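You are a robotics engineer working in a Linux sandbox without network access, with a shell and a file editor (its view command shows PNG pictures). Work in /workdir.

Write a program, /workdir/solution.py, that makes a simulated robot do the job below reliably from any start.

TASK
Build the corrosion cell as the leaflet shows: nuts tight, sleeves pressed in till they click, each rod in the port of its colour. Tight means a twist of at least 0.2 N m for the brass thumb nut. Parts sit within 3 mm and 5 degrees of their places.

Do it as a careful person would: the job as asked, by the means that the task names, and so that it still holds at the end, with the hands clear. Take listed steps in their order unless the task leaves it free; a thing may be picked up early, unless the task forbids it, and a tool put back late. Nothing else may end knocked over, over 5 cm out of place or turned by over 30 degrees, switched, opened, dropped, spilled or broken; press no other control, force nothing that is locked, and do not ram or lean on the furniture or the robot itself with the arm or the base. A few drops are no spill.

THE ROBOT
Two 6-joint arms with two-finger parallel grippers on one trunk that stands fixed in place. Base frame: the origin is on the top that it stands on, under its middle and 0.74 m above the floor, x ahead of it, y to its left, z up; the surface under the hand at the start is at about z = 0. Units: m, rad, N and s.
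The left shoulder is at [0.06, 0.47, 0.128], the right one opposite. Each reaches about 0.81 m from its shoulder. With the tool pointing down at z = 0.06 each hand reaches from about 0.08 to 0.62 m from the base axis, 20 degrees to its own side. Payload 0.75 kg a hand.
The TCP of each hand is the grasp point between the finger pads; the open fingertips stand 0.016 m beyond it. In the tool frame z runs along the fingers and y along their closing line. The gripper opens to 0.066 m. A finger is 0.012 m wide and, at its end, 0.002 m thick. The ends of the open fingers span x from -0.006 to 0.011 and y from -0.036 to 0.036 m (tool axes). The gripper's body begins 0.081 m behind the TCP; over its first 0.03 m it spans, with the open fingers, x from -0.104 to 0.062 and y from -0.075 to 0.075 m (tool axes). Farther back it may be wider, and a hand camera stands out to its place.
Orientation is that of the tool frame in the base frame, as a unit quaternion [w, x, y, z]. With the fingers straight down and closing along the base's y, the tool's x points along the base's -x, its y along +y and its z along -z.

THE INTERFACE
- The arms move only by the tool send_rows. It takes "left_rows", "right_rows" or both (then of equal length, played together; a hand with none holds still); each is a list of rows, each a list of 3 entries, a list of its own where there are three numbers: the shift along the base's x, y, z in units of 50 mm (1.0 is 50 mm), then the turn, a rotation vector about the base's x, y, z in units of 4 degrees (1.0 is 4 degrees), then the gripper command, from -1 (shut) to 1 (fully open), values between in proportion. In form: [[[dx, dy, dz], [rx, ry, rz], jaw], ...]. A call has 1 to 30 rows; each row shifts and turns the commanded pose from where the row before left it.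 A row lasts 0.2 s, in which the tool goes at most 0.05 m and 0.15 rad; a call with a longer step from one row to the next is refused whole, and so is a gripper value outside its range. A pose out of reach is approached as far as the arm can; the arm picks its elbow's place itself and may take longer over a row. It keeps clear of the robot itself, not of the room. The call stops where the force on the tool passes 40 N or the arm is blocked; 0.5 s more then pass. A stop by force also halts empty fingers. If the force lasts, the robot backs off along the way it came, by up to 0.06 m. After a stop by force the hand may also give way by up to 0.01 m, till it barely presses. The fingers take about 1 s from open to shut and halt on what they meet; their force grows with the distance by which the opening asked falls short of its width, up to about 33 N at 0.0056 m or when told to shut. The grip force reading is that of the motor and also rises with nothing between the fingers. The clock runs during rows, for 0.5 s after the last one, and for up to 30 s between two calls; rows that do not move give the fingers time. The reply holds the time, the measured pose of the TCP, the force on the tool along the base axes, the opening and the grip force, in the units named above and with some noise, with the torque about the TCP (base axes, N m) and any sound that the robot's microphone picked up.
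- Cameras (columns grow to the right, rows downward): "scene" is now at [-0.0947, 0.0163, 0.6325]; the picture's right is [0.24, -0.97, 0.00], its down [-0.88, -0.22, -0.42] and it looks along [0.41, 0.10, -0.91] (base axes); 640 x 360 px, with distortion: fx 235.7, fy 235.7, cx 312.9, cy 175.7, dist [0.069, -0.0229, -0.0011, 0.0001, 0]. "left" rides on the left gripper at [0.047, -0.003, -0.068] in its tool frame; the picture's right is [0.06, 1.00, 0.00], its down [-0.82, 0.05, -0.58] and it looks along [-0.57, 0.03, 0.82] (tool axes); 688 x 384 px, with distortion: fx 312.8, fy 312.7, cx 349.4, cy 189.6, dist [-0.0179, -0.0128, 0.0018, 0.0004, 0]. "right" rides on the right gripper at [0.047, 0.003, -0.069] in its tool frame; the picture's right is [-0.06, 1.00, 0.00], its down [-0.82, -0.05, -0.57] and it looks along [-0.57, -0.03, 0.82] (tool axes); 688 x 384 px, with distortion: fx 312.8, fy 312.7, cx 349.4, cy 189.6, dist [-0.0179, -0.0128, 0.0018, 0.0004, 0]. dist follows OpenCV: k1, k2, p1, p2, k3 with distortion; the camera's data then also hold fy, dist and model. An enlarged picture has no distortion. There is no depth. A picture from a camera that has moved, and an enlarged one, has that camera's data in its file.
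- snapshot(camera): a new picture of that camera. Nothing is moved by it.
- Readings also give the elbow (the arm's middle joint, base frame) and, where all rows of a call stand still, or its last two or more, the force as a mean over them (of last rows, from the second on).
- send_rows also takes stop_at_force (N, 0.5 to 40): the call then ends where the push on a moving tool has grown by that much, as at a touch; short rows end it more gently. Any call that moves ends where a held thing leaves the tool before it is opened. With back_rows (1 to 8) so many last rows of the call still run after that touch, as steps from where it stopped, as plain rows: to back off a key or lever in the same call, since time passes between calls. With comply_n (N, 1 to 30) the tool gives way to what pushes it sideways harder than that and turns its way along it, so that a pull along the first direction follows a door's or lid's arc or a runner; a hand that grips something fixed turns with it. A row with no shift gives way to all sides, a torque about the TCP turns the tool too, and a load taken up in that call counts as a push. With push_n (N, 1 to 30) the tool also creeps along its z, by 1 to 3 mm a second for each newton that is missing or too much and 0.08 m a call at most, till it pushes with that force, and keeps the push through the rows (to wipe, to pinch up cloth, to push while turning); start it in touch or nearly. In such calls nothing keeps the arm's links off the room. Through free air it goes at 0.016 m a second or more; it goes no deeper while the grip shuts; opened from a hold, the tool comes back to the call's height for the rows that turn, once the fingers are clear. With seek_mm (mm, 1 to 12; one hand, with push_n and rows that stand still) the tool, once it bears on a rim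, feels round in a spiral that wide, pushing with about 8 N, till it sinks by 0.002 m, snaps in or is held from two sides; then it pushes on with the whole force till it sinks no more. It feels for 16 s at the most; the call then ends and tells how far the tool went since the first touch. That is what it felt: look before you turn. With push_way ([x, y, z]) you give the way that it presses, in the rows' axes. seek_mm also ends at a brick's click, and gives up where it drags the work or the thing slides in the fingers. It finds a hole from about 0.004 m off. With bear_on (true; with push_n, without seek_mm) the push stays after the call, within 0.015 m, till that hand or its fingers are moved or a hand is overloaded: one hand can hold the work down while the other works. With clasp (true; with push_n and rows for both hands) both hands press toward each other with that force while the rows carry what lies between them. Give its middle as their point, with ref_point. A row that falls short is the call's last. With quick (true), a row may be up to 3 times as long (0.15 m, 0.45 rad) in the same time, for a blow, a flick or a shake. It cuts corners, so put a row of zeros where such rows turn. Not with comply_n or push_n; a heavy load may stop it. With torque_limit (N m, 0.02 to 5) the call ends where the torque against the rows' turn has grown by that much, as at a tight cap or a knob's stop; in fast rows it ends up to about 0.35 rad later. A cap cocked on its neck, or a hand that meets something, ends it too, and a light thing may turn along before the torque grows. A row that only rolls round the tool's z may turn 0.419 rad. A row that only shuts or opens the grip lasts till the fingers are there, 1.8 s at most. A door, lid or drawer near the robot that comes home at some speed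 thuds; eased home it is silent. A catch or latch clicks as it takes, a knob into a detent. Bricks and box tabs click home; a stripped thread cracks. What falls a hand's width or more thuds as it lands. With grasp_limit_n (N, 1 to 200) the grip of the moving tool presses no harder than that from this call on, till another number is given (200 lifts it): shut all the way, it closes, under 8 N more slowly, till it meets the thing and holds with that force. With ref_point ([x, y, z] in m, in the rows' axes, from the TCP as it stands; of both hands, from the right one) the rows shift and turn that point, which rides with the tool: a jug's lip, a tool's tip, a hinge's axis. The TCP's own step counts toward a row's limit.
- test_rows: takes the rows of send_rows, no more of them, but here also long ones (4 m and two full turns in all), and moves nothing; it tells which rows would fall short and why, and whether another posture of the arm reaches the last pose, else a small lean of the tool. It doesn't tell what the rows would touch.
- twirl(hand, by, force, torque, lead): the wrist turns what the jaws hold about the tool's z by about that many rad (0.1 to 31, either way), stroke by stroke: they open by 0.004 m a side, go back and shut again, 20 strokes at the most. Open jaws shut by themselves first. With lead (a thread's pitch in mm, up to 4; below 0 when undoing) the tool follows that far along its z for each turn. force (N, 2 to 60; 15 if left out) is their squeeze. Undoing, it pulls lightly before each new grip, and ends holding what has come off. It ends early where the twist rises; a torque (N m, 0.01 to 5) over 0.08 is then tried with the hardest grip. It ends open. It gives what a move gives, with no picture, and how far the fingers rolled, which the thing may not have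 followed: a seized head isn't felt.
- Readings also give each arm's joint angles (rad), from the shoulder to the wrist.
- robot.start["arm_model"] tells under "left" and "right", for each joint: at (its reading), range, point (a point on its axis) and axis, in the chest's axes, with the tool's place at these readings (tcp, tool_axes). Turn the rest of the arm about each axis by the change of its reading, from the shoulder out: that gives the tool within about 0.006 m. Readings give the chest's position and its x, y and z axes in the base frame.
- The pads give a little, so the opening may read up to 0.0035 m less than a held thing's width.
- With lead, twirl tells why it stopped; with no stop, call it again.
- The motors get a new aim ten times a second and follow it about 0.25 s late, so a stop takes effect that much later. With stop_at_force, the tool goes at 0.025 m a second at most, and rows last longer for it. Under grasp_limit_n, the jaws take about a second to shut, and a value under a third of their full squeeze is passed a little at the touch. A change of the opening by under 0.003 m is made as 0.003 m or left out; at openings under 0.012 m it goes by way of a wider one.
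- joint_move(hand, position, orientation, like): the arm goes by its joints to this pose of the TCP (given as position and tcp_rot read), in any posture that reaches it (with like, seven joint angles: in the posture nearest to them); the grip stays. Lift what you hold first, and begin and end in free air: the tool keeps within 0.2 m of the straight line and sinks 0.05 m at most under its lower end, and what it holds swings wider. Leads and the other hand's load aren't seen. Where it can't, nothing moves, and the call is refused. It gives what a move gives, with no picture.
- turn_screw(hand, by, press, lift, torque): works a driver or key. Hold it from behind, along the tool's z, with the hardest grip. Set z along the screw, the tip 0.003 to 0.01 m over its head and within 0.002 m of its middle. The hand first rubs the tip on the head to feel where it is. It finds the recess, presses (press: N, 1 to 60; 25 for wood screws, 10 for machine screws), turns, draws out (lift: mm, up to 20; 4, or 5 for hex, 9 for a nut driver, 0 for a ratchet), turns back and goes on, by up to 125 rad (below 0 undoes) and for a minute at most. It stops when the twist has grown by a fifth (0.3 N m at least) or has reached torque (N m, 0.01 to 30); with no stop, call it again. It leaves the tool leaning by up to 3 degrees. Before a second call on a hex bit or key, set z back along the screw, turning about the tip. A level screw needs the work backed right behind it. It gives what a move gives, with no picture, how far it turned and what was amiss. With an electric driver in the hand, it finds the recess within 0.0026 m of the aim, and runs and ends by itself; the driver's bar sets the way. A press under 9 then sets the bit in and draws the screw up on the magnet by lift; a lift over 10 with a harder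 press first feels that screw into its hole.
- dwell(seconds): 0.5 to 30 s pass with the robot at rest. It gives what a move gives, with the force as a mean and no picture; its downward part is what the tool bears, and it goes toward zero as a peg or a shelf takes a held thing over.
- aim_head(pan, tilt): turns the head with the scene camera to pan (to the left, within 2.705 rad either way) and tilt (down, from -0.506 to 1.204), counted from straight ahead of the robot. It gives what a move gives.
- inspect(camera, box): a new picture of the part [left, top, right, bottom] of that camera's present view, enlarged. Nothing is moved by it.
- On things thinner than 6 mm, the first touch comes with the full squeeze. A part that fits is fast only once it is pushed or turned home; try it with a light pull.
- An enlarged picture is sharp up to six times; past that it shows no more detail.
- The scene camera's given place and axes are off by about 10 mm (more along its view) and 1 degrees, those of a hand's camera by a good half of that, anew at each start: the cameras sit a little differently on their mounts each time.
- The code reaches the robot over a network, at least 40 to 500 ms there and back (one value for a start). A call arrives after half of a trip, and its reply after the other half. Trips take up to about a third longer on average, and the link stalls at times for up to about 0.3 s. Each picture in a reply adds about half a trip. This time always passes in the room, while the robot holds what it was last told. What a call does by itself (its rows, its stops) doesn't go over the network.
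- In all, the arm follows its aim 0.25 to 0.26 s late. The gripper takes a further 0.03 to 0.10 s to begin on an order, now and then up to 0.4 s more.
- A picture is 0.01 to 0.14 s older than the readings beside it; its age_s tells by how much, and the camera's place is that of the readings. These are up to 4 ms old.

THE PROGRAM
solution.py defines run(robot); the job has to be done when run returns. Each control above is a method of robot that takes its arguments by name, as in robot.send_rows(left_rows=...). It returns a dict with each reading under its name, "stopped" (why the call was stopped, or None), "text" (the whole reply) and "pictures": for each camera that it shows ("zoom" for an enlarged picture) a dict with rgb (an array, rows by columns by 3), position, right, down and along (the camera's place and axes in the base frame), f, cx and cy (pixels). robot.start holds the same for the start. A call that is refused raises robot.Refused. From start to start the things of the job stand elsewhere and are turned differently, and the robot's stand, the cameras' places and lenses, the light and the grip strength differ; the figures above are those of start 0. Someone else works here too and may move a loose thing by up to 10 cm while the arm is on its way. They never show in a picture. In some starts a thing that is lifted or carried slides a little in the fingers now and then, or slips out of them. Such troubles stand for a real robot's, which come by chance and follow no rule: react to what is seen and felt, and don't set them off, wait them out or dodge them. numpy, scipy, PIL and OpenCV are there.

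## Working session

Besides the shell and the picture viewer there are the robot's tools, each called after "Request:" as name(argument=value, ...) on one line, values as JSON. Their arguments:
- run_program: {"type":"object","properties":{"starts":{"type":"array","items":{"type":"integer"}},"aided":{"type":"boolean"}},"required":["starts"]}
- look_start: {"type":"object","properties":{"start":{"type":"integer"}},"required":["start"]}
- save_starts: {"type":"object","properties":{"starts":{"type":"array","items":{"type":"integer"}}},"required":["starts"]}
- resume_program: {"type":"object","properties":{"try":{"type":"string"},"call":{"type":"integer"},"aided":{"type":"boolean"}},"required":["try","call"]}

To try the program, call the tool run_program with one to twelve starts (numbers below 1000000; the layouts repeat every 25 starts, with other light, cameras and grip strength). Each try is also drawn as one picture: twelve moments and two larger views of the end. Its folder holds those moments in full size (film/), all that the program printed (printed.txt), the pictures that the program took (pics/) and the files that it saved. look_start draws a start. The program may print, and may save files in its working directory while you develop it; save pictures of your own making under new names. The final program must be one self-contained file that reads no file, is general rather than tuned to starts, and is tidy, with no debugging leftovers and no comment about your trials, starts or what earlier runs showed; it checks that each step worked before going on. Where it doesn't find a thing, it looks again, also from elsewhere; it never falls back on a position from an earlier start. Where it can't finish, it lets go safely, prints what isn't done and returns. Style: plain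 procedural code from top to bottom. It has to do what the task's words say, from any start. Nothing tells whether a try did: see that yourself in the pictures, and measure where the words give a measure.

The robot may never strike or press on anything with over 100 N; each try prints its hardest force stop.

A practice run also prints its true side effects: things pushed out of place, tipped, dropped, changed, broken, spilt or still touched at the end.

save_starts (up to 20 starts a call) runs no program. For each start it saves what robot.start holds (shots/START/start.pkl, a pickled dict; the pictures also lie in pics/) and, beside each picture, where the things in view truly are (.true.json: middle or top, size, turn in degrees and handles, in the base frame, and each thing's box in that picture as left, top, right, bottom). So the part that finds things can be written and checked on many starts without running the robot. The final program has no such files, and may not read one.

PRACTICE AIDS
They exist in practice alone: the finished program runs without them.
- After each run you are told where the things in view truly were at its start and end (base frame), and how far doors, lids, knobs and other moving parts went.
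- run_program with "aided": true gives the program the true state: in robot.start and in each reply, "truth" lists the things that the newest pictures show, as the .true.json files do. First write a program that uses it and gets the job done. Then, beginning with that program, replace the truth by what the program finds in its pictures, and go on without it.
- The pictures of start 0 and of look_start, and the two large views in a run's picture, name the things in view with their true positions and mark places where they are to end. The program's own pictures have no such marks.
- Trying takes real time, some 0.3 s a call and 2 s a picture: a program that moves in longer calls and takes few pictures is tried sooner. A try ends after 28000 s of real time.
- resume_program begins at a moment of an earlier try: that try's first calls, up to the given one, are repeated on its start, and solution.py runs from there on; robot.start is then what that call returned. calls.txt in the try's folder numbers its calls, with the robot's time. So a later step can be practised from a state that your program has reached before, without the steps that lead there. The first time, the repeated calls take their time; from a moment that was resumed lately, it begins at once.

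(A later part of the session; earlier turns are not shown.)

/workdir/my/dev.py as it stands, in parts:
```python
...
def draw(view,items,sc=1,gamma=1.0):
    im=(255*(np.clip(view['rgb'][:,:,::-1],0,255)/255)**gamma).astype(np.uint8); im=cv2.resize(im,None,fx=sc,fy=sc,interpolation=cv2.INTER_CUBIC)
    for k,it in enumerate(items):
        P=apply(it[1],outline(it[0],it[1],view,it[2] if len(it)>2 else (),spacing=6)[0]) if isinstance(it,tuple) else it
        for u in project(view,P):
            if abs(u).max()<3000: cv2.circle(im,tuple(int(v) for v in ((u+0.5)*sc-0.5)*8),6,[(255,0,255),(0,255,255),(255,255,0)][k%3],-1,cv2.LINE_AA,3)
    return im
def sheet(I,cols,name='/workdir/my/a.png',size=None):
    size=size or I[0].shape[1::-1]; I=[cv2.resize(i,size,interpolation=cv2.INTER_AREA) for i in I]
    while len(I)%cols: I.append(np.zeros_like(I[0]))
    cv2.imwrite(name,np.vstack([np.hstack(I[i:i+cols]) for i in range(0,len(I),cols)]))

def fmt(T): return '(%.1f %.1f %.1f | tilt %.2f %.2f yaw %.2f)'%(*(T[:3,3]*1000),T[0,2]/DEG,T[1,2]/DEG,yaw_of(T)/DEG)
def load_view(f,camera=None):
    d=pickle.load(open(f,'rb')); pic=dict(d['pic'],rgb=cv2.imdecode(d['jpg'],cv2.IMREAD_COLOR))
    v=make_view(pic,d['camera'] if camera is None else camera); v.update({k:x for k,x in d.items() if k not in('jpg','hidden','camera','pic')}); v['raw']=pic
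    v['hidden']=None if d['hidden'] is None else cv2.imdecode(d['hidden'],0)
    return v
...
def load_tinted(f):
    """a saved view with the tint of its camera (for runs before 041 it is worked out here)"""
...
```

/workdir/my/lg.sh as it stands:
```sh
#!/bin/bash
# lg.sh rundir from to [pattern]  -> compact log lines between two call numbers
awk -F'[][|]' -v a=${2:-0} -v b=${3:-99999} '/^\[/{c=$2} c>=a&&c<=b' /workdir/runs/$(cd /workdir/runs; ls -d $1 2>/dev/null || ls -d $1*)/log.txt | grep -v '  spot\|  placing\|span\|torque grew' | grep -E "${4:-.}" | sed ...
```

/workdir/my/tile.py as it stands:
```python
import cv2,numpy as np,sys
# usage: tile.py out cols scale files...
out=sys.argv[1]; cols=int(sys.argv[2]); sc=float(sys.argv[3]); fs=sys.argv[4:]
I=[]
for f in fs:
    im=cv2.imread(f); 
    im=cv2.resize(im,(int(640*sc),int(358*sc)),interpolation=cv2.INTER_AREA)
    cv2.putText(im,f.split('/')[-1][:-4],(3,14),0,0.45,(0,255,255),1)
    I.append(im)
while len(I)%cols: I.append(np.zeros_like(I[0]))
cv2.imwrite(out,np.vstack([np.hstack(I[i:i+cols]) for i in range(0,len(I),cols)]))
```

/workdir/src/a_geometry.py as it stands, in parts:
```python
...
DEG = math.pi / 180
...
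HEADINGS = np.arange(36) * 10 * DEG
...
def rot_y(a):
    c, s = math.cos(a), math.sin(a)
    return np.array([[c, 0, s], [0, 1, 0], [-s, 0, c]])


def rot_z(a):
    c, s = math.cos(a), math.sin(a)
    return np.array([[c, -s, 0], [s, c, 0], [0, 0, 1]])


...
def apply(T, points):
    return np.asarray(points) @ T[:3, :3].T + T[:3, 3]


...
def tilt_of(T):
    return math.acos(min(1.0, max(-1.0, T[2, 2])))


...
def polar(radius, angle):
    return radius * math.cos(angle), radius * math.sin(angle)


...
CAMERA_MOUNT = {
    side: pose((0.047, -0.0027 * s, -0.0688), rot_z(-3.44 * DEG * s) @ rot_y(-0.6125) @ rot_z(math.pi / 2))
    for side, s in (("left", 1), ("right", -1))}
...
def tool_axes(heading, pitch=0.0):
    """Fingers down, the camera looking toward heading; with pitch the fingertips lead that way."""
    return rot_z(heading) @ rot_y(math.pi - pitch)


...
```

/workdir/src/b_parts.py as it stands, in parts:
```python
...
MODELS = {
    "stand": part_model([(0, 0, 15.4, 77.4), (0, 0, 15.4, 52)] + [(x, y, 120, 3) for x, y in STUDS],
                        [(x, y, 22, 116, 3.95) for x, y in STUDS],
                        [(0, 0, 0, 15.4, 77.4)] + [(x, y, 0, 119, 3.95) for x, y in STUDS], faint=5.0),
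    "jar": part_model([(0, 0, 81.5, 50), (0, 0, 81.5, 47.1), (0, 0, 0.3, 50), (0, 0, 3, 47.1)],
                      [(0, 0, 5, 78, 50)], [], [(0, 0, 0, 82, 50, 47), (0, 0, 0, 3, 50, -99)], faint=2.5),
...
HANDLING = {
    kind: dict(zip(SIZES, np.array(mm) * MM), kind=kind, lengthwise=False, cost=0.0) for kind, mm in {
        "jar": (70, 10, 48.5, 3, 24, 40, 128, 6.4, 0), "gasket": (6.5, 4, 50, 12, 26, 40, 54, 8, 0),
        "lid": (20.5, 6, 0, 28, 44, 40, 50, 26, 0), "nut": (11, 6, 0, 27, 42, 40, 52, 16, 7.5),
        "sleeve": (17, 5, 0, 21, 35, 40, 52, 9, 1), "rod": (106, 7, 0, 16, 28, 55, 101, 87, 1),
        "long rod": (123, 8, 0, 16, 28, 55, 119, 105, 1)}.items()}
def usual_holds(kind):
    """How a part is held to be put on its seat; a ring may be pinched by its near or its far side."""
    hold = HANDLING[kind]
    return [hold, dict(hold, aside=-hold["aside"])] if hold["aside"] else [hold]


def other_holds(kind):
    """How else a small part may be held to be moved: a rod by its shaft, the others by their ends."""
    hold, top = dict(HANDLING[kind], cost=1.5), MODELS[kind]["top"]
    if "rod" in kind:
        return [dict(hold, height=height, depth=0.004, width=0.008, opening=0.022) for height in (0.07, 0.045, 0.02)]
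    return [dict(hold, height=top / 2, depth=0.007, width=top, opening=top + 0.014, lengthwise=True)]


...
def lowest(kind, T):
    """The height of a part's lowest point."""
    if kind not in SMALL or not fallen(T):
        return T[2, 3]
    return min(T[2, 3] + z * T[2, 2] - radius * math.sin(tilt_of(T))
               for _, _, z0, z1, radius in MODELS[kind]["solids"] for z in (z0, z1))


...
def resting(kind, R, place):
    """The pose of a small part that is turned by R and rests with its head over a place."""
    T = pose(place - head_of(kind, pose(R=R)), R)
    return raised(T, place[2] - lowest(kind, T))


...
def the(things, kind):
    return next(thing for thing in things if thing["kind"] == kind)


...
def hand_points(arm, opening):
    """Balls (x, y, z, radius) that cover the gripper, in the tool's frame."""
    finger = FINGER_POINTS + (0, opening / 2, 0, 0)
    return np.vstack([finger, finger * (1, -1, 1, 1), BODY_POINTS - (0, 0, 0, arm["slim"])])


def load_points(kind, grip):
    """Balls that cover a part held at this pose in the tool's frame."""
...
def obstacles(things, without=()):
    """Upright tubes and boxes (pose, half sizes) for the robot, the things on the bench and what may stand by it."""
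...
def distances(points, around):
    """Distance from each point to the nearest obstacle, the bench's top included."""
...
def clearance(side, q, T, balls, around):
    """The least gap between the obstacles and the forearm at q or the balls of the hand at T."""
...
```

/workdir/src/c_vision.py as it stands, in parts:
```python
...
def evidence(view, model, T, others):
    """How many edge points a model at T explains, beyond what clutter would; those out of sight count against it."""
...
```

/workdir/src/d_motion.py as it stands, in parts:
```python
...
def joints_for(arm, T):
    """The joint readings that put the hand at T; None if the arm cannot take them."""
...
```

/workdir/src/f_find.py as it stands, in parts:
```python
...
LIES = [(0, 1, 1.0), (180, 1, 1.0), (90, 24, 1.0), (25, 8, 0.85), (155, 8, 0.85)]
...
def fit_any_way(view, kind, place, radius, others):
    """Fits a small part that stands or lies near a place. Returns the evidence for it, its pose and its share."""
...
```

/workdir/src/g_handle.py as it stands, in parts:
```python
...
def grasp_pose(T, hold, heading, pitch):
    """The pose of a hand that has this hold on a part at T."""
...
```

```bash
cd /workdir && W=190 my/lg.sh 055_start37 1189 1432 'PLAN|TROUBLE|measure|lie |searching|seated|lowered|press|heard|dipped' | awk '!s[substr($0,6,60)]++' | head -75; cat src/f_find.py | sed -n 120,260p
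```

```text
1189 measure sleeve #321 (369.4 -51.8 95.8 | 0.1 0 -38.9) 0.48 
1189 seated sleeve [-2.03 0.14 -0.51]
1189 PLAN sleeve right [0. 0.] 2.5669753694571713 0
1192 lie sleeve #322 [204.15 -53.23 0. ] (203.2 -52.6 1.0 | -0.2 -0.2 0.0) tilt 0 evidence 113 share 0.94 
1193 measure sleeve #323 (203.1 -52.7 0.9 | -0.1 0 -0.0) 0.95 
1197 measure sleeve #324 (202.8 -52.6 1.0 | -0.2 -0.1 -0.0) 0.95 
1204 measure lid #327 (338.5 -52.6 94.9 | 0 0 1.1) 0.98 
1214 dipped to -7.2 of -8.0 [-2.27 3.54 -7.21] [-2.1 -7.5 -4.1]
1214 lowered to 1.8 [-2.27 3.54 1.79] drift [-1.3 1.3 0. ]
1215 press 9 [-2.94 5.27 -0.31] [ -3.3 -15.7 2.8] 0.0196
1216 press 12 [-2.54 5.26 -0.19] [ 3.7 -3.7 14.7] 0.0196
1217 press 15 [-1.85 4.97 -0.34] [ 2.6 -8.1 16.6] 0.0196
1218 press 18 [-1.69 4.53 -0.35] [ 2.6 -7.3 19.4] 0.0196
1219 press 21 [-1.96 4.51 -0.72] [ 4.8 -3.7 25.2] 0.0196
1220 press 24 [-1.68 5.06 -1.13] [ 6.1 -6.1 27.8] 0.0196
1221 press 27 [-1.26 4.96 -1.19] [ 5.4 -8.5 28.7] 0.0196
1222 press 30 [-2.59 6.42 -4.59] [ 3.2 -12.5 28.3] 0.02
1226 measure lid #329 (335.8 -48.8 96.5 | -0.2 0.1 1.0) 0.91 
1227 measure sleeve #330 (307.9 -28.2 98.4 | 0 0.0 131.0) 0.37 
1229 measure lid #331 (339.0 -49.5 95.9 | 0.1 -0.1 1.0) 0.98 
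1230 measure sleeve #332 (308.1 -31.5 97.9 | 0 0 131.0) 0.33 
1232 measure lid #333 (338.1 -52.3 94.6 | 0 0.1 1.1) 0.97 
1233 measure sleeve #334 (308.6 -28.8 97.1 | 0 0.0 131.1) 0.34 
1233 TROUBLE the sleeve does not sit in its place File "solution.py", line 2019, in check_seated
1248 searching ['sleeve'] [[-0.04, -0.54], [0.45, -0.19], [0.42, -0.46], [0.37, -0.03], [0.38, -0.19]]
1254 lie sleeve #338 [ 438. -300. 0.] (430.0 -311.2 0 | 0 0.0 0.0) tilt 0 evidence 0 share 0.00 
1255 lie sleeve #339 [ 436. -278. 0.] (439.5 -295.7 1.5 | -15.2 18.4 134.5) tilt 25 evidence -33 share 0.19 
1256 lie sleeve #340 [ 434. -204. 0.] (436.7 -193.1 1.0 | -14.1 -13.2 -135.1) tilt 20 evidence -22 share 0.29 
1257 lie sleeve #341 [ 436. -226. 0.] (436.3 -233.6 1.7 | -3.2 -28.2 -90.7) tilt 30 evidence -22 share 0.31 
1258 lie sleeve #342 [ 432. -276. 15.4] (435.2 -292.1 17.2 | -15.3 16.8 134.8) tilt 23 evidence -33 share 0.24 
1259 lie sleeve #343 [ 434. -296. 15.4] (426.8 -308.0 15.4 | 0 0.0 0.0) tilt 0 evidence 0 share 0.00 
1260 lie sleeve #344 [ 430. -212. 15.4] (432.6 -199.5 17.4 | -14.4 -15.0 -134.9) tilt 21 evidence -20 share 0.23 
1261 lie sleeve #345 [ 432. -228. 15.4] (436.8 -241.4 16.7 | -10.2 -17.7 -133.8) tilt 21 evidence -9 share 0.44 
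1262 lie sleeve #346 [ 426. -274. 42.] (427.7 -280.8 43.1 | -14.2 -17.0 -134.6) tilt 23 evidence -33 share 0.20 
1263 lie sleeve #347 [ 394. -194. 42.] (382.8 -193.2 52.9 | 57.2 -2.8 -2.8) tilt 89 evidence -8 share 0.39 
1264 lie sleeve #348 [ 426. -288. 42.] (428.1 -301.9 43.4 | -14.7 18.7 134.4) tilt 25 evidence -21 share 0.38 
1265 lie sleeve #349 [ 424. -214. 42.] (425.6 -206.9 43.7 | -14.2 -14.5 -135.0) tilt 21 evidence -11 share 0.35 
1266 lie sleeve #350 [ 424. -230. 42.] (429.9 -242.2 43.8 | -12.6 -15.6 -134.5) tilt 20 evidence 4 share 0.61 
1267 lie sleeve #351 [ 410. -270. 104.] (410.9 -280.8 105.3 | -14.7 16.7 134.7) tilt 23 evidence -27 share 0.27 
1268 lie sleeve #352 [ 408. -228. 104.] (409.3 -214.4 104.2 | -13.7 -16.5 -134.6) tilt 22 evidence -29 share 0.32 
1269 lie sleeve #353 [ 392. -210. 104.] (380.1 -211.4 116.2 | 57.3 0.2 0.2) tilt 88 evidence -11 share 0.41 
1270 lie sleeve #354 [ 408. -258. 104.] (405.6 -246.9 126.5 | 20.1 1.8 9.8) tilt 159 evidence -23 share 0.37 
1273 lie sleeve #356 [ 390. -292. 15.4] (401.9 -279.5 16.7 | -11.9 -17.7 -134.1) tilt 22 evidence -23 share 0.21 
1274 lie sleeve #357 [ 388. -366. 42.] (368.6 -368.7 51.4 | 56.2 1.5 1.4) tilt 79 evidence -14 share 0.36 
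1275 lie sleeve #358 [ 390. -318. 42.] (396.5 -305.9 43.4 | -12.4 -16.4 -134.4) tilt 21 evidence -31 share 0.21 
1276 lie sleeve #359 [ 390. -408. 42.] (378.5 -411.7 52.0 | 56.2 1.5 1.4) tilt 79 evidence -53 share 0.24 
1277 lie sleeve #360 [ 394. -448. 42.] (403.3 -443.1 44.2 | -21.6 -2.0 -179.6) tilt 22 evidence -28 share 0.30 
1278 lie sleeve #361 [ 386. -256. 42.] (412.4 -256.0 51.9 | -54.2 18.5 161.2) tilt 89 evidence -23 share 0.30 
1279 lie sleeve #362 [ 388. -280. 42.] (408.3 -291.6 51.6 | -54.9 16.2 163.5) tilt 91 evidence -33 share 0.21 
1282 lie sleeve #364 [306. -58. 15.4] (292.4 -61.2 15.4 | 0 0.0 0.0) tilt 0 evidence 0 share 0.00 
1283 lie sleeve #365 [346. -22. 15.4] (332.4 -25.2 15.4 | 0 0.0 0.0) tilt 0 evidence 0 share 0.00 
1284 lie sleeve #366 [360. -72. 15.4] (346.4 -75.2 15.4 | 0 0.0 0.0) tilt 0 evidence 0 share 0.00 
1285 lie sleeve #367 [308. 0. 15.4] (294.4 -3.2 15.4 | 0 0.0 0.0) tilt 0 evidence 0 share 0.00 
1286 lie sleeve #368 [382. -14. 15.4] (368.4 -17.2 15.4 | 0 0.0 0.0) tilt 0 evidence 0 share 0.00 
1287 lie sleeve #369 [306. 12. 15.4] (292.4 8.8 15.4 | 0 0.0 0.0) tilt 0 evidence 0 share 0.00 
1288 lie sleeve #370 [308. -6. 42.] (294.4 -9.2 42.0 | 0 0.0 0.0) tilt 0 evidence 0 share 0.00 
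1289 lie sleeve #371 [306. 6. 42.] (292.4 2.8 42.0 | 0 0.0 0.0) tilt 0 evidence 0 share 0.00 
1290 lie sleeve #372 [376. -24. 42.] (362.4 -27.2 42.0 | 0 0.0 0.0) tilt 0 evidence 0 share 0.00 
1291 lie sleeve #373 [310. -26. 104.] (312.8 -32.3 103.9 | -7.4 15.6 133.7) tilt 17 evidence 54 share 0.80 
1292 lie sleeve #374 [312. -38. 104.] (312.7 -32.1 103.9 | -7.2 15.4 133.7) tilt 17 evidence 64 share 0.83 
1293 lie sleeve #375 [310. -76. 104.] (317.0 -64.1 102.4 | -16.4 -15.4 -135.2) tilt 23 evidence -19 share 0.32 
1293 PLAN sleeve None None inf 0
1293 PLAN RESCUE sleeve (312.7 -32.1 103.9 | -7.2 15.4 133.7) 1.2915563073354561 ('right', np.float64(0.017), array([110., 0.]), '(150.0 0 0.0 | 0 0.0 0.0)')
1295 lie sleeve #376 [311.05 -28.61 103.3 ] (309.6 -30.6 102.4 | -7.0 14.9 91.6) tilt 17 evidence 62 share 0.87 
1296 measure sleeve #377 (309.3 -30.6 102.0 | -6.8 14.6 91.6) 0.92 
1311 PLAN sleeve right [80. 0.] 2.082587184195685 0
1313 lie sleeve #380 [150. 0. 0.] (149.4 -5.1 1.2 | 0 -0.4 -0.0) tilt 0 evidence 104 share 0.93 
1314 measure sleeve #381 (149.3 -5.2 1.2 | 0 -0.1 65.0) 0.94 
1319 measure sleeve #382 (149.2 -5.4 1.6 | 0 -0.1 65.0) 0.83 
1325 measure lid #385 (338.7 -52.6 94.7 | 0 0.0 1.1) 0.98 
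1335 dipped to -7.2 of -8.0 [-3.53 4.12 -7.18] [ 0.3 2.1 -1.6]
1335 lowered to 1.8 [-3.53 4.12 1.82] drift [-1.3 1.3 0. ]
1336 press 9 [-4.11 4.78 -1.06] [ -0.9 -10.8 3.4] 0.02
1337 press 12 [-3.86 4.91 -0.82] [ 1.9 -5.8 12.1] 0.02
1338 press 15 [-3.47 4.52 -2.15] [ -0.2 -14.1 13.3] 0.02

def find_parts(view, kind, count, things, foot=0.0):
    """Poses of up to so many parts of one kind that stand where nothing is known to be."""
    model, found = MODELS[kind], []
    taken = [(t["pose"], MODELS[t["kind"]]["radius"]) for t in things if t["kind"] in MODELS and t["pose"] is not None]
    for place in spots(view, kind, count + (14 if model["radius"] < 0.02 else 3), foot):
        guess = upright(*place, foot)
        others = screens(things, {"pose": guess})
        T, share, _ = fit_part(view, kind, guess, 0.006 + 0.25 * model["radius"], 0.025, others)
        note('  spot',kind,place*1e3,fmt(T),'%.2f'%share)
        middle = on_plane(view, project(view, apply(T, (0, 0, model["middle"]))), foot + model["middle"])[0]
        T = upright(*middle[:2], foot, yaw_of(T))
        if share > SURE.get(kind, 0.7) and all(apart(T, P) > 0.75 * (model["radius"] + radius) for P, radius in taken):
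            found.append(T)
            taken.append((T, model["radius"]))
        if len(found) == count:
            break
    return found


def best_placing(score_of, yaws, least):
    scores = [(score.max(), map_place(score), yaw) for yaw in yaws for score in [score_of(yaw)]]
    best, place, yaw = max(scores, key=lambda entry: entry[0])
    note('  placing',place*1e3,yaw/DEG,'%.2f'%best)
    return upright(*place, 0, yaw) if best > least else None


def find_leaflet(view):
    """The middle of the leaflet's lower edge; its x points behind the leaflet."""
    paper, bench = (bench_map(view, painted(view, colour), 0.0) for colour in ("white", "bench"))

    def score_of(yaw):
        x, y = kernel_axes(0.26, yaw)
        sheet = (x > 0) & (x < 0.03) & (abs(y) < 0.215)
        return mean_under(paper - bench, sheet) - mean_under(paper, (abs(x) < 0.03) & (abs(y) < 0.255) & ~sheet)

    return best_placing(score_of, np.arange(-15, 16) * 2 * DEG, 0.15)


def cap_map(view, colour):
    """Where a rod with a cap of this colour seems to stand in the rack."""
    layer = bench_map(view, painted(view, colour), HANDLING[rod_kind(colour)]["height"] + 0.005)
    return mean_under(layer, np.hypot(*kernel_axes(0.01)) < 0.009)


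def find_rack(view):
    """The rack's pose, from its dark body and the row of caps above it."""
    caps = np.max([cap_map(view, colour) for colour in {colour for colour, _ in PORTS}], axis=0)
    dark = bench_map(view, painted(view, "black"), 0.04)

    def score_of(yaw):
        x, y = kernel_axes(0.17, yaw)
        slots = np.min([np.hypot(x, y - slot) for slot in RACK_SLOTS], axis=0) < 0.004
        body, ends = (abs(x) < 0.02) & (abs(y) < 0.138), (abs(x) < 0.02) & (abs(abs(y) - 0.155) < 0.01)
        return mean_under(caps, slots) + mean_under(dark, body) - 0.5 * mean_under(dark, ends)

    return best_placing(score_of, np.arange(-45, 45) * 2 * DEG, 0.7)


def find_rods(view, rack, rods):
    """Gives those of the rods whose colour shows above a slot of the rack their pose."""
    places = apply(rack, [(0, slot, 0.042 - RACK_DEPTH) for slot in RACK_SLOTS])
    cells = ((places[:, :2] - (BENCH[0], BENCH[2])) / CELL)[None]
    match = np.array([sample(cv2.dilate(cap_map(view, rod["colour"]), np.ones((9, 9))), cells)[0] for rod in rods])
    note('  rods',match.max(1))
    for i, j in zip(*linear_sum_assignment(-match * [[1.0 if rod["pose"] is None else 1.1] for rod in rods])):
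        if match[i, j] > 0.3:
            rods[i]["pose"] = pose(places[j])


def tube_points(tubes):
    return [[(*np.add((x, y), polar(radius + MM, a)), z) for a in np.arange(16) * math.pi / 8 for z in (z0, z1)]
            for x, y, z0, z1, radius, _ in tubes]


def hiding(view, things):
    """The view with the robot's feet and these things blanked out, but for what shows through the jar."""
    shapes = tube_points(ROBOT_FEET)
    for thing in things:
        T, kind = thing["pose"], thing["kind"]
        if T is None or kind == "jar":
            continue
        if kind == "leaflet":
            shapes.append(apply(T, [(x, y, z) for x, z in ((0, 0), (0.17, 0.27)) for y in (-0.22, 0.22)]))
        elif kind == "rack":
            shapes.append(apply(T, lattice(-0.021, 0.021, -0.14, 0.14, 0, 0.043, 1)))
        else:
            shapes += [apply(T, points) for points in tube_points(MODELS[kind]["tubes"])]
    hidden = np.zeros(view["size"][::-1], np.uint8) if view["hidden"] is None else view["hidden"].copy()
    for points in shapes:
        pixels = project(view, points)
        pixels = np.clip(pixels[pixels[:, 0] > -1e4], -4000, 6000)
        if len(pixels) > 2:
            cv2.fillConvexPoly(hidden, cv2.convexHull(pixels.astype(np.int32)), 1)
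    return dict(view, hidden=hidden)


def take_stock(things, view, whole=True):
    """Looks in a view, of the whole bench or a part of it, for the things that have no pose; the large ones first."""
    leaflet, rack, mark = the(things, "leaflet"), the(things, "rack"), cell_mark(things)
    if leaflet["pose"] is None:
        leaflet["pose"] = find_leaflet(view)
    for kind in ("lid", "cell", "gasket", "rod", "jar") + (("nut", "sleeve") if whole else ()):
        lost = [thing for thing in ([mark] if kind == "cell" else loose(things, kind)) if thing["pose"] is None]
        if lost and kind == "rod":
            before_leaflet = hiding(view, [thing for thing in things if thing["kind"] in ("stand", "lid")])
            found = find_rack(before_leaflet) if whole or rack["pose"] is None else None
            rack["pose"] = rack["pose"] if found is None else found
            if rack["pose"] is not None:
                standing = [rod for rod in loose(things, "rod") if rod["pose"] is None or not fallen(rod["pose"])]
                find_rods(before_leaflet, rack["pose"], standing)
        elif lost:
            foot = mark["seat"][2, 3] if kind == "cell" else 0.0
            for thing, T in zip(lost, find_parts(hiding(view, things), lost[0]["kind"], len(lost), things, foot)):
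                set_pose(things, thing, T)


# ---------------------------------------------------------------- small parts that may have fallen

LEVELS = np.array([0, 15.4, 42, 104]) * MM      # of the bench, the stand's foot, the rack and the lid
LEAST_EVIDENCE, CLEAR_EVIDENCE = 24, 45

# How a part may come to rest: its tilt in degrees, in how many directions, and how much that is favoured.
LIES = [(0, 1, 1.0), (180, 1, 1.0), (90, 24, 1.0), (25, 8, 0.85), (155, 8, 0.85)]
ROD_LIES = [(88, 36, 1.0), (75, 36, 1.0), (100, 36, 1.0), (60, 36, 0.85)]


def stray_places(view, part, things):
    """The places, on the bench or on other things, where a patch of a small part's colour shows in a view."""
    view = hiding(view, [thing for thing in things if thing["kind"] in SMALL + ("leaflet",)])
    places = np.reshape([(*spot, level) for level in LEVELS for spot in spots(view, part["name"], 8, level)], (-1, 3))
    ring = np.array([polar(0.03, a) + (0,) for a in HEADINGS])
    on_bench = lambda place: sample(painted(view, "bench"), project(view, place + ring)[None]).mean() > 0.3
    return [place for place, gap in zip(places, distances(places + 0.008 * UP, obstacles(things)))
            if gap > -0.002 and (on_bench(place) if place[2] == 0 else gap < 0.014)
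            and abs(place[1]) < 0.585 and min(length((place - foot)[:2]) for foot in SHOULDER.values()) > 0.118]


def fit_any_way(view, kind, place, radius, others):
    """Fits a small part that stands or lies near a place. Returns the evidence for it, its pose and its share."""
    model, fits = MODELS[kind], []
```

```bash
cd /workdir && W=190 my/lg.sh 055_start37 1338 1520 'PLAN|TROUBLE|measure|searching|seated|heard|evidence [2-9][0-9] |evidence 1[0-9][0-9]' | head -50; ls runs/055_start37/dbg | awk -F_ '$1>385 && $1<392' | grep jpg | tr '\n' ' '; sed -n 258,300p src/f_find.py
```

```text
1346 measure lid #387 (335.5 -49.0 96.4 | -0.1 0.2 1.0) 0.95 
1347 measure sleeve #388 (307.6 -29.9 100.3 | 0 0 121.0) 0.40 
1349 measure lid #389 (338.7 -49.2 96.6 | 0 -0.2 1.2) 0.98 
1350 measure sleeve #390 (307.5 -31.4 98.1 | 0 0 121.2) 0.27 
1352 measure lid #391 (335.8 -49.0 97.1 | 0 0 1.1) 0.90 
1353 measure sleeve #392 (309.0 -32.4 99.6 | 0 0 121.1) 0.27 
1353 TROUBLE the sleeve does not sit in its place File "solution.py", line 2019, in check_seated
1368 searching ['sleeve'] [[-0.04, -0.54], [0.45, -0.2], [0.42, -0.46], [0.37, -0.04], [0.38, -0.19]]
1408 lie sleeve #428 [312. -32. 104.] (308.6 -20.3 115.5 | 14.4 -54.4 -75.1) tilt 79 evidence 20 share 0.61 
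1425 lie sleeve #443 [308. -36. 104.] (303.3 -21.6 115.0 | 15.0 -54.5 -74.7) tilt 80 evidence 41 share 0.62 
1426 lie sleeve #444 [318. -44. 104.] (303.3 -21.8 114.8 | 15.2 -54.4 -74.5) tilt 80 evidence 29 share 0.59 
1431 lie sleeve #448 [310. -34. 104.] (306.3 -22.5 110.4 | 14.7 -54.0 -73.2) tilt 78 evidence 48 share 0.88 
1432 PLAN sleeve None None inf 0
1432 PLAN RESCUE sleeve (306.3 -22.5 110.4 | 14.7 -54.0 -73.2) inf None
1432 PLAN RESCUE sleeve (306.3 -22.5 110.4 | 14.7 -54.0 -73.2) inf None
1432 PLAN RESCUE sleeve (306.3 -22.5 110.4 | 14.7 -54.0 -73.2) inf None
1432 PLAN sleeve None None inf 1
1432 PLAN RESCUE sleeve (306.3 -22.5 110.4 | 14.7 -54.0 -73.2) inf None
1432 PLAN RESCUE sleeve (306.3 -22.5 110.4 | 14.7 -54.0 -73.2) inf None
1432 PLAN RESCUE sleeve (306.3 -22.5 110.4 | 14.7 -54.0 -73.2) inf None
1432 PLAN sleeve None None inf 2
1432 PLAN RESCUE sleeve (306.3 -22.5 110.4 | 14.7 -54.0 -73.2) inf None
1432 PLAN RESCUE sleeve (306.3 -22.5 110.4 | 14.7 -54.0 -73.2) inf None
1432 PLAN RESCUE sleeve (306.3 -22.5 110.4 | 14.7 -54.0 -73.2) inf None
1432 TROUBLE no hand can bring the sleeve to its place File "solution.py", line 2149, in install_next
1446 searching ['sleeve'] [[-0.04, -0.54], [0.45, -0.19], [0.43, -0.46], [0.37, -0.04], [0.38, -0.19]]
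1484 lie sleeve #483 [312. -34. 104.] (308.1 -20.7 114.9 | 14.7 -54.4 -74.9) tilt 80 evidence 26 share 0.57 
1500 lie sleeve #497 [306. -36. 104.] (303.4 -21.9 114.8 | 15.0 -54.4 -74.6) tilt 80 evidence 34 share 0.59 
1501 lie sleeve #498 [318. -40. 104.] (303.2 -21.8 115.0 | 15.1 -54.4 -74.5) tilt 80 evidence 24 share 0.57 
1517 lie sleeve #509 [314. -30. 104.] (308.7 -18.9 112.1 | 14.0 -54.5 -77.0) tilt 79 evidence 54 share 0.66 
1518 PLAN sleeve None None inf 0
1518 PLAN RESCUE sleeve (308.7 -18.9 112.1 | 14.0 -54.5 -77.0) inf None
1518 PLAN RESCUE sleeve (308.7 -18.9 112.1 | 14.0 -54.5 -77.0) inf None
1518 PLAN RESCUE sleeve (308.7 -18.9 112.1 | 14.0 -54.5 -77.0) inf None
1518 PLAN sleeve None None inf 1
1518 PLAN RESCUE sleeve (308.7 -18.9 112.1 | 14.0 -54.5 -77.0) inf None
1518 PLAN RESCUE sleeve (308.7 -18.9 112.1 | 14.0 -54.5 -77.0) inf None
1518 PLAN RESCUE sleeve (308.7 -18.9 112.1 | 14.0 -54.5 -77.0) inf None
1518 PLAN sleeve None None inf 2
1518 PLAN RESCUE sleeve (308.7 -18.9 112.1 | 14.0 -54.5 -77.0) inf None
1518 PLAN RESCUE sleeve (308.7 -18.9 112.1 | 14.0 -54.5 -77.0) inf None
1518 PLAN RESCUE sleeve (308.7 -18.9 112.1 | 14.0 -54.5 -77.0) inf None
1518 TROUBLE no hand can bring the sleeve to its place File "solution.py", line 2149, in install_next
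386_load_sleeve.jpg 387_lid.jpg 388_sleeve.jpg 389_lid.jpg 390_sleeve.jpg 391_lid.jpg def fit_any_way(view, kind, place, radius, others):
    """Fits a small part that stands or lies near a place. Returns the evidence for it, its pose and its share."""
    model, fits = MODELS[kind], []
    for tilt, count, favour in ROD_LIES if "rod" in kind else LIES:
        directions = np.arange(count) * 2 * math.pi / count
        guess, *more = [resting(kind, rot_z(a) @ rot_y(tilt * DEG), place) for a in directions]
        lean, starts = (0.15, 6) if more else (0.02, 3)
        doubt = [0.004] * 3 + [lean, lean, 0]
        for T, share, _ in search_model(view, model, guess, radius, doubt, others, more, starts):
            afloat = np.clip(100 * (abs(LEVELS - lowest(kind, T)).min() - 2 * MM), 0, 0.4)
            fits.append((evidence(view, model, T, others) * favour * (1 - afloat), T, share))
    note('  any way',[(round(e),round(s,2),round(tilt_of(T)/DEG),round(lowest(kind,T)*1e3)) for e,T,s in sorted(fits,key=lambda f:-f[0])[:5]])
    return max(fits, key=lambda fit: fit[0])
```

```bash
cd /workdir && python3 my/tile.py my/a.png 3 0.8 runs/055_start37/dbg/{330,388,390,448,509,377}_*.jpg
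```

```text
(no output)
```

View /workdir/my/a.png

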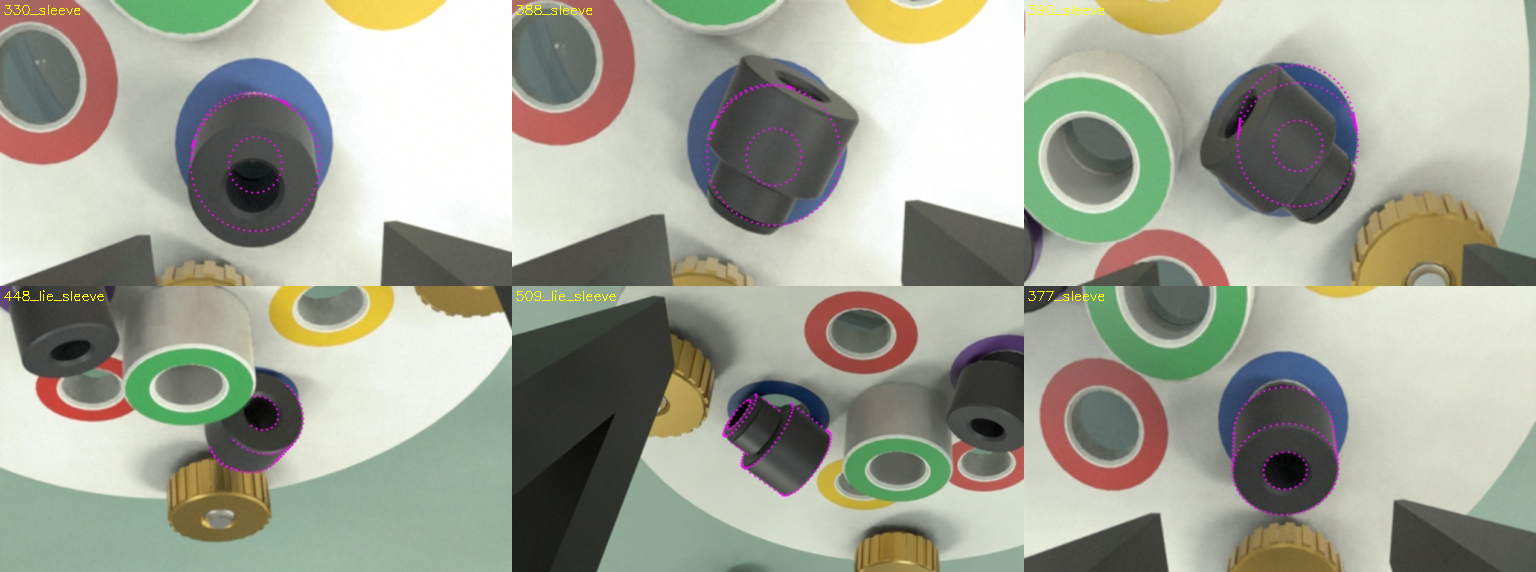

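```bash
cd /workdir && cat > my/t85.py <<'E'
exec(open('/workdir/my/dev.py').read())
import time
def note(*a): pass
job=pickle.load(open('runs/055_start37/states/1434.pkl','rb'))['job']; things=job['things']; arms=job['arms']
for a in arms: a['given']=CAMERA_MOUNT[a['side']]
part=next(t for t in things if t['kind']=='sleeve' and t['pose'] is None); part['tried']=[]
lid=the(things,'lid')['pose']
for n in (388,390):
    v=load_view('runs/055_start37/dbg/%d_sleeve.pkl'%n)
    e,T,s=fit_any_way(v,'sleeve',np.array([0.31,-0.032,0.104]),0.014,v['others']); print(e,s,fmt(T),tilt_of(T)/DEG,lowest('sleeve',T))
    if n==388: T0=T
def best(part,holds,least):
    T,around=part['pose'],obstacles(things,[part]); along=abs(np.array([tool_axes(h)[:,1] for h in HEADINGS])@T[:3,2]); out=[]
    for hold in holds:
      for pitch in np.arange(-11,12)*5*DEG:
        for h in HEADINGS[along>0.98 if hold['lengthwise'] else along<0.09]:
          for arm in arms:
            G=grasp_pose(T,hold,h,pitch); q=joints_for(arm,G)
            if q is not None: out.append((round(clearance(arm['side'],q,G,hand_points(arm,hold['opening']),around)*1e3,1),arm['side'],round(h/DEG),round(pitch/DEG),hold['lengthwise'],hold['opening']))
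    return sorted(out,reverse=True)[:2]
H=HANDLING['sleeve']
for T in (T0,):
    part['pose']=T
    for holds in (usual_holds('sleeve'),other_holds('sleeve'),[dict(H,opening=0.027)],[dict(H,opening=0.027,depth=0.002)],[dict(H,opening=0.022,height=0.005,width=0.014,depth=0.003)]): print(best(part,holds,0))
# random lies on the lid
rng=np.random.default_rng(0); res=[]
for k in range(150):
    p=apply(lid,(*polar(rng.uniform(0.02,0.07),rng.uniform(0,6.3)),0.010)); T=resting('sleeve',rot_z(rng.uniform(0,6.3))@rot_y(85*DEG),p)
    pts=load_points('sleeve',T)[:,:3]; pts=pts[pts[:,2]>p[2]+0.004]
    if distances(pts,obstacles(things,[part])).min()<0: continue
    part['pose']=T
    r=[max([b[0] for b in best(part,holds,0)]+[-99]) for holds in (usual_holds('sleeve')+other_holds('sleeve'),[dict(H,opening=0.027,depth=0.003)],[dict(other_holds('sleeve')[0],opening=0.029,depth=0.004)],[dict(H,opening=0.021,height=0.004,width=0.014,depth=0.003)])]
    res.append(r)
    if len(res)>=50: break
res=np.array(res); print(len(res),(res>0).mean(0),(np.maximum.accumulate(res,1)>0).mean(0),(np.maximum.accumulate(res,1)>-2).mean(0))
E
time python3 my/t85.py
```

```text
-4.279426623038442 0.4336283185840708 (307.6 -29.9 99.7 | tilt -0.35 0.40 yaw 0.00) 0.5336560788972683 0.09968859042586706
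2.866626803452762 0.5110132158590308 (307.9 -19.6 114.2 | tilt 14.48 -54.12 yaw -75.01) 77.91159951053041 0.10599024348468358
[(np.float64(5.1), 'right', 320, 0, False, np.float64(0.035)), (np.float64(5.1), 'right', 310, 0, False, np.float64(0.035))]
[]
[(np.float64(5.1), 'right', 320, 0, False, 0.027), (np.float64(5.1), 'right', 310, 0, False, 0.027)]
[(np.float64(8.1), 'right', 310, 0, False, 0.027), (np.float64(8.1), 'right', 130, 0, False, 0.027)]
[(np.float64(-4.6), 'right', 350, 45, False, 0.022), (np.float64(-4.6), 'right', 350, 30, False, 0.022)]
50 [0.94 0.74 0.88 0.78] [0.94 0.96 1.   1.  ] [0.98 0.98 1.   1.  ]
real	0m32.367s
user	0m32.053s
sys	0m0.709s
```

```bash
cd /workdir && sed -n '/^def edge_scores/,$p' src/c_vision.py; cat > my/t86.py <<'E'
exec(open('/workdir/my/dev.py').read())
def note(*a): print(*a)
I=[]
for n,nm in ((388,'sleeve'),(390,'sleeve'),(392,'sleeve'),(428,'lie_sleeve'),(443,'lie_sleeve'),(483,'lie_sleeve')):
    v=load_tinted('runs/055_start37/dbg/%d_%s.pkl'%(n,nm))
    e,T,s=fit_any_way(v,'sleeve',np.array([0.31,-0.032,0.104]),0.014,v['others']); print(e,s,fmt(T),tilt_of(T)/DEG,lowest('sleeve',T),v['f'])
    I.append(draw(v,[(MODELS['sleeve'],T,v['others'])],1,0.6))
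sheet(I,3,size=(560,311))
E
python3 my/t86.py
```

```text
def edge_scores(view, model, T, shifts, blur, others=()):
    """How well the model's edges meet the picture's when it is shifted by each of these."""
    points, tangents, _ = outline(model, T, view, others)
    if len(points) < 12:
        return np.zeros(len(shifts))
    some = np.linspace(0, len(points) - 1, min(len(points), 110)).astype(int)
    normals = edge_normals(view, T, points[some], tangents[some])[1]
    pixels = project(view, apply(T, points[some]) + shifts[:, None])
    low = np.clip(pixels.min((0, 1)) - 4 * blur, 0, view["size"] - 8).astype(int)
    high = np.clip(pixels.max((0, 1)) + 4 * blur, low + 8, view["size"]).astype(int)
    soft = np.sqrt(cv2.GaussianBlur(view["rgb"][low[1]:high[1], low[0]:high[0]], (0, 0), blur) + 15) * 20
    du, dv = (sample(cv2.Sobel(soft, cv2.CV_32F, *d) / 8 * blur * 2.5, pixels - low) for d in ((1, 0), (0, 1)))
    across = np.linalg.norm(du * normals[:, :1] + dv * normals[:, 1:], axis=2)
    along = np.linalg.norm(du * normals[:, 1:] - dv * normals[:, :1], axis=2)
    seen = in_sight(view, pixels)
    return (np.tanh((across - along) / (2 * model["faint"])) * seen).sum(1) / np.maximum(seen.sum(1), 0.7 * len(some))


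def search_model(view, model, guess, radius, doubt, others=(), alternatives=(), count=4):
    """Fits of a model at the best matching places within a radius of the guess or its alternatives, the best first."""
    distance = length(apply(guess, (0, 0, model["middle"])) - view["camera"][:3, 3])
    step = max(radius / 45, 0.8 * MM, 1.5 * distance / view["f"][0])
    ticks = np.arange(-int(radius / step), int(radius / step) + 1) * step
    shifts = np.array([(x, y, 0) for x in ticks for y in ticks if math.hypot(x, y) <= radius])
    blur, starts = max(1.0, 0.6 * step * view["f"][0] / distance), []
    for T in (guess, *alternatives):
        scores = edge_scores(view, model, T, shifts, blur, others)
        for _ in range(count):
            i = scores.argmax()
            starts.append((scores[i], shifted(T, shifts[i])))
            scores[np.linalg.norm(shifts - shifts[i], axis=1) < 3 * step] = -1
    starts.sort(key=lambda start: -start[0])
    fits = [fit_model([view], model, T, doubt, 2 * step + doubt[2] / 2, others) for _, T in starts[:count]]
    return sorted(fits, key=lambda fit: -fit[1])


  any way [(-5, 0.44, 1, 100), (-15, 0.4, 17, 102), (-20, 0.4, 14, 108), (-27, 0.32, 11, 110), (-29, 0.32, 16, 109)]
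-5.101583157011088 0.4411764705882353 (307.7 -29.9 99.6 | tilt -0.41 0.38 yaw 0.00) 0.555641610342114 0.0996292523125158 [1155. 1155.]
  any way [(10, 0.5, 78, 106), (-14, 0.39, 28, 110), (-28, 0.33, 145, 110), (-30, 0.31, 15, 110), (-37, 0.3, 24, 103)]
9.59802059425823 0.5 (307.9 -19.7 114.4 | tilt 14.48 -54.12 yaw -75.01) 77.91450854634839 0.10612677002840018 [1471.3 1471.3]
  any way [(51, 0.62, 81, 107), (-18, 0.35, 25, 108), (-22, 0.4, 144, 107), (-23, 0.4, 144, 107), (-27, 0.32, 17, 110)]
51.32084184990685 0.625 (305.9 -19.3 115.9 | tilt 13.33 -55.01 yaw -76.26) 81.06495591642634 0.10703691570949453 [1433.7 1433.7]
  any way [(19, 0.61, 79, 107), (7, 0.47, 153, 107), (5, 0.48, 154, 107), (-2, 0.49, 154, 107), (-5, 0.42, 24, 104)]
18.953309072309438 0.6105769230769231 (308.6 -20.2 115.4 | tilt 14.44 -54.40 yaw -75.12) 79.20726966640416 0.10695672975546491 [752.2 752.2]
  any way [(39, 0.6, 80, 106), (10, 0.5, 85, 106), (-8, 0.44, 26, 104), (-9, 0.46, 23, 104), (-17, 0.45, 25, 104)]
39.249613972416704 0.6028985507246377 (303.4 -21.6 115.0 | tilt 14.98 -54.45 yaw -74.64) 80.29192317516436 0.10633551614491032 [1023.1 1023.1]
  any way [(24, 0.57, 79, 106), (9, 0.49, 153, 106), (-1, 0.47, 154, 107), (-14, 0.4, 23, 104), (-15, 0.37, 23, 105)]
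24.252691408487088 0.5741626794258373 (308.1 -20.6 114.7 | tilt 14.50 -54.37 yaw -75.06) 79.13030338104468 0.10621835321010259 [748. 748.]
```

View /workdir/my/a.png

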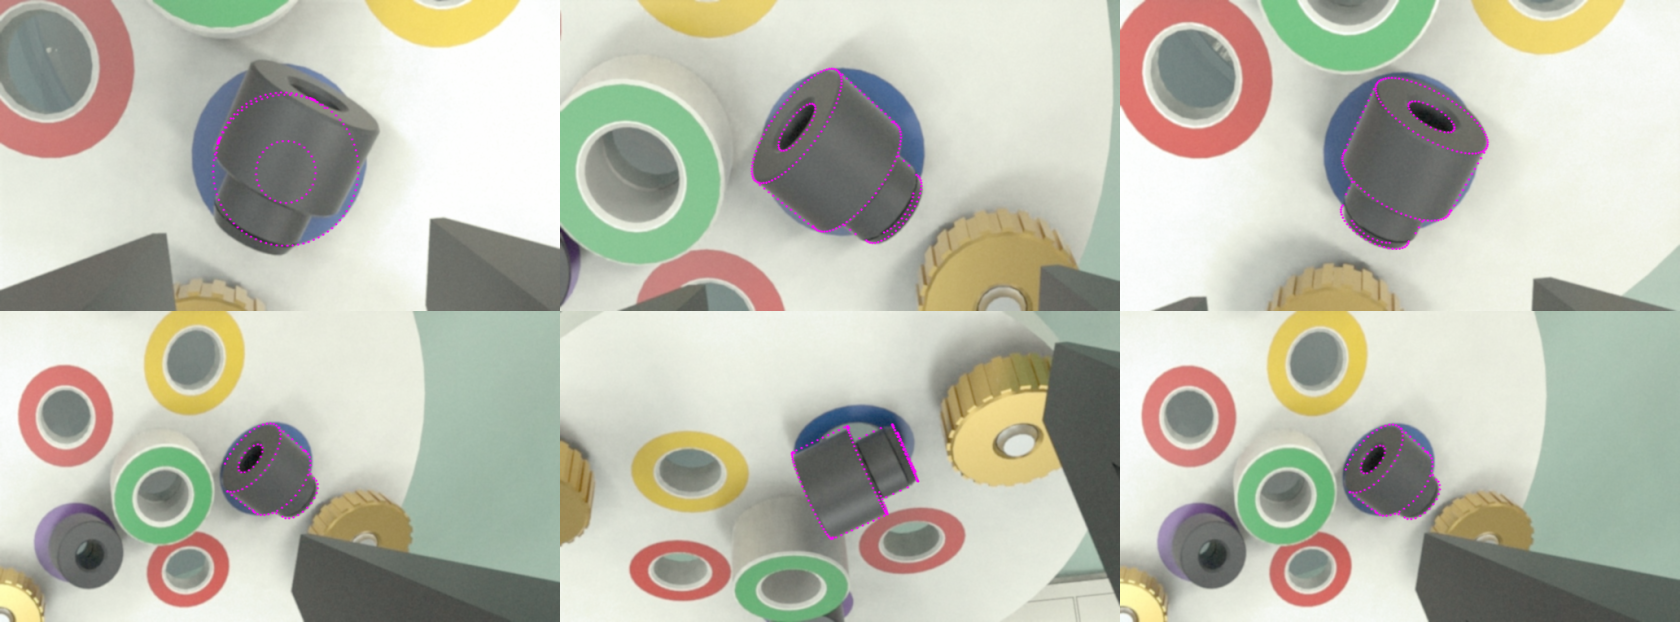

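```bash
cd /workdir && cat > my/t87.py <<'E'
exec(open('/workdir/my/dev.py').read())
import time,random
def note(*a): pass
def extra(view,kind,place,radius,others,tilt,count,favour):
    global LIES
    old=LIES; LIES=[(tilt,count,favour)]
    try: return fit_any_way(view,kind,place,radius,others)
    finally: LIES=old
for n,nm in ((388,'sleeve'),(390,'sleeve'),(392,'sleeve'),(428,'lie_sleeve'),(443,'lie_sleeve'),(483,'lie_sleeve')):
    v=load_tinted('runs/055_start37/dbg/%d_%s.pkl'%(n,nm))
    e,T,s=extra(v,'sleeve',np.array([0.31,-0.032,0.104]),0.014,v['others'],65,18,0.85); print(n,'%.0f %.2f'%(e,s),fmt(T),'%.0f %.1f'%(tilt_of(T)/DEG,lowest('sleeve',T)*1e3))
F=[f for f in sorted(glob.glob('runs/0[45][0-9]_*/dbg/*_lie_sleeve.pkl')+glob.glob('runs/0[45][0-9]_*/dbg/*_lie_nut.pkl')) if 'start37' not in f]
random.seed(1); random.shuffle(F); print(len(F)); t0=time.time(); out=[]
for f in F[:400]:
    v=load_view(f); kind=f[:-4].split('_')[-1]
    if 'tint' not in v: continue
    v=load_tinted(f)
    e0=evidence(v,MODELS[kind],v['T'],v['others'])
    e,T,s=extra(v,kind,v['p'],0.014,v['others'],65,18,0.85); out.append((e0,e))
    if e>max(e0,15): print(f,'%.0f -> %.0f %.2f'%(e0,e,s),'tilt %.0f -> %.0f'%(tilt_of(v['T'])/DEG,tilt_of(T)/DEG))
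    if time.time()-t0>450: break
print(len(out),(np.array(out)[:,0]>24).sum(),time.time()-t0)
E
python3 my/t87.py
```

```text
388 12 0.45 (305.0 -19.5 113.4 | tilt 13.91 -54.41 yaw -77.03) 79 105.0
390 40 0.57 (308.0 -19.5 112.3 | tilt 14.65 -53.68 yaw -76.47) 76 104.4
392 35 0.59 (305.4 -19.4 113.4 | tilt 14.05 -54.10 yaw -76.92) 77 105.3
428 8 0.44 (308.1 -21.5 111.4 | tilt 16.09 -49.36 yaw -66.82) 65 105.7
443 -18 0.41 (317.4 -33.8 111.2 | tilt -52.78 -3.52 yaw -177.73) 67 105.1
483 13 0.56 (308.9 -22.2 112.3 | tilt 12.04 -50.53 yaw -78.04) 65 106.7
910
runs/055_start226/dbg/118_lie_sleeve.pkl -25 -> 42 0.52 tilt 23 -> 73
runs/055_start226/dbg/116_lie_sleeve.pkl -44 -> 18 0.42 tilt 22 -> 74
318 152 249.29659366607666
```

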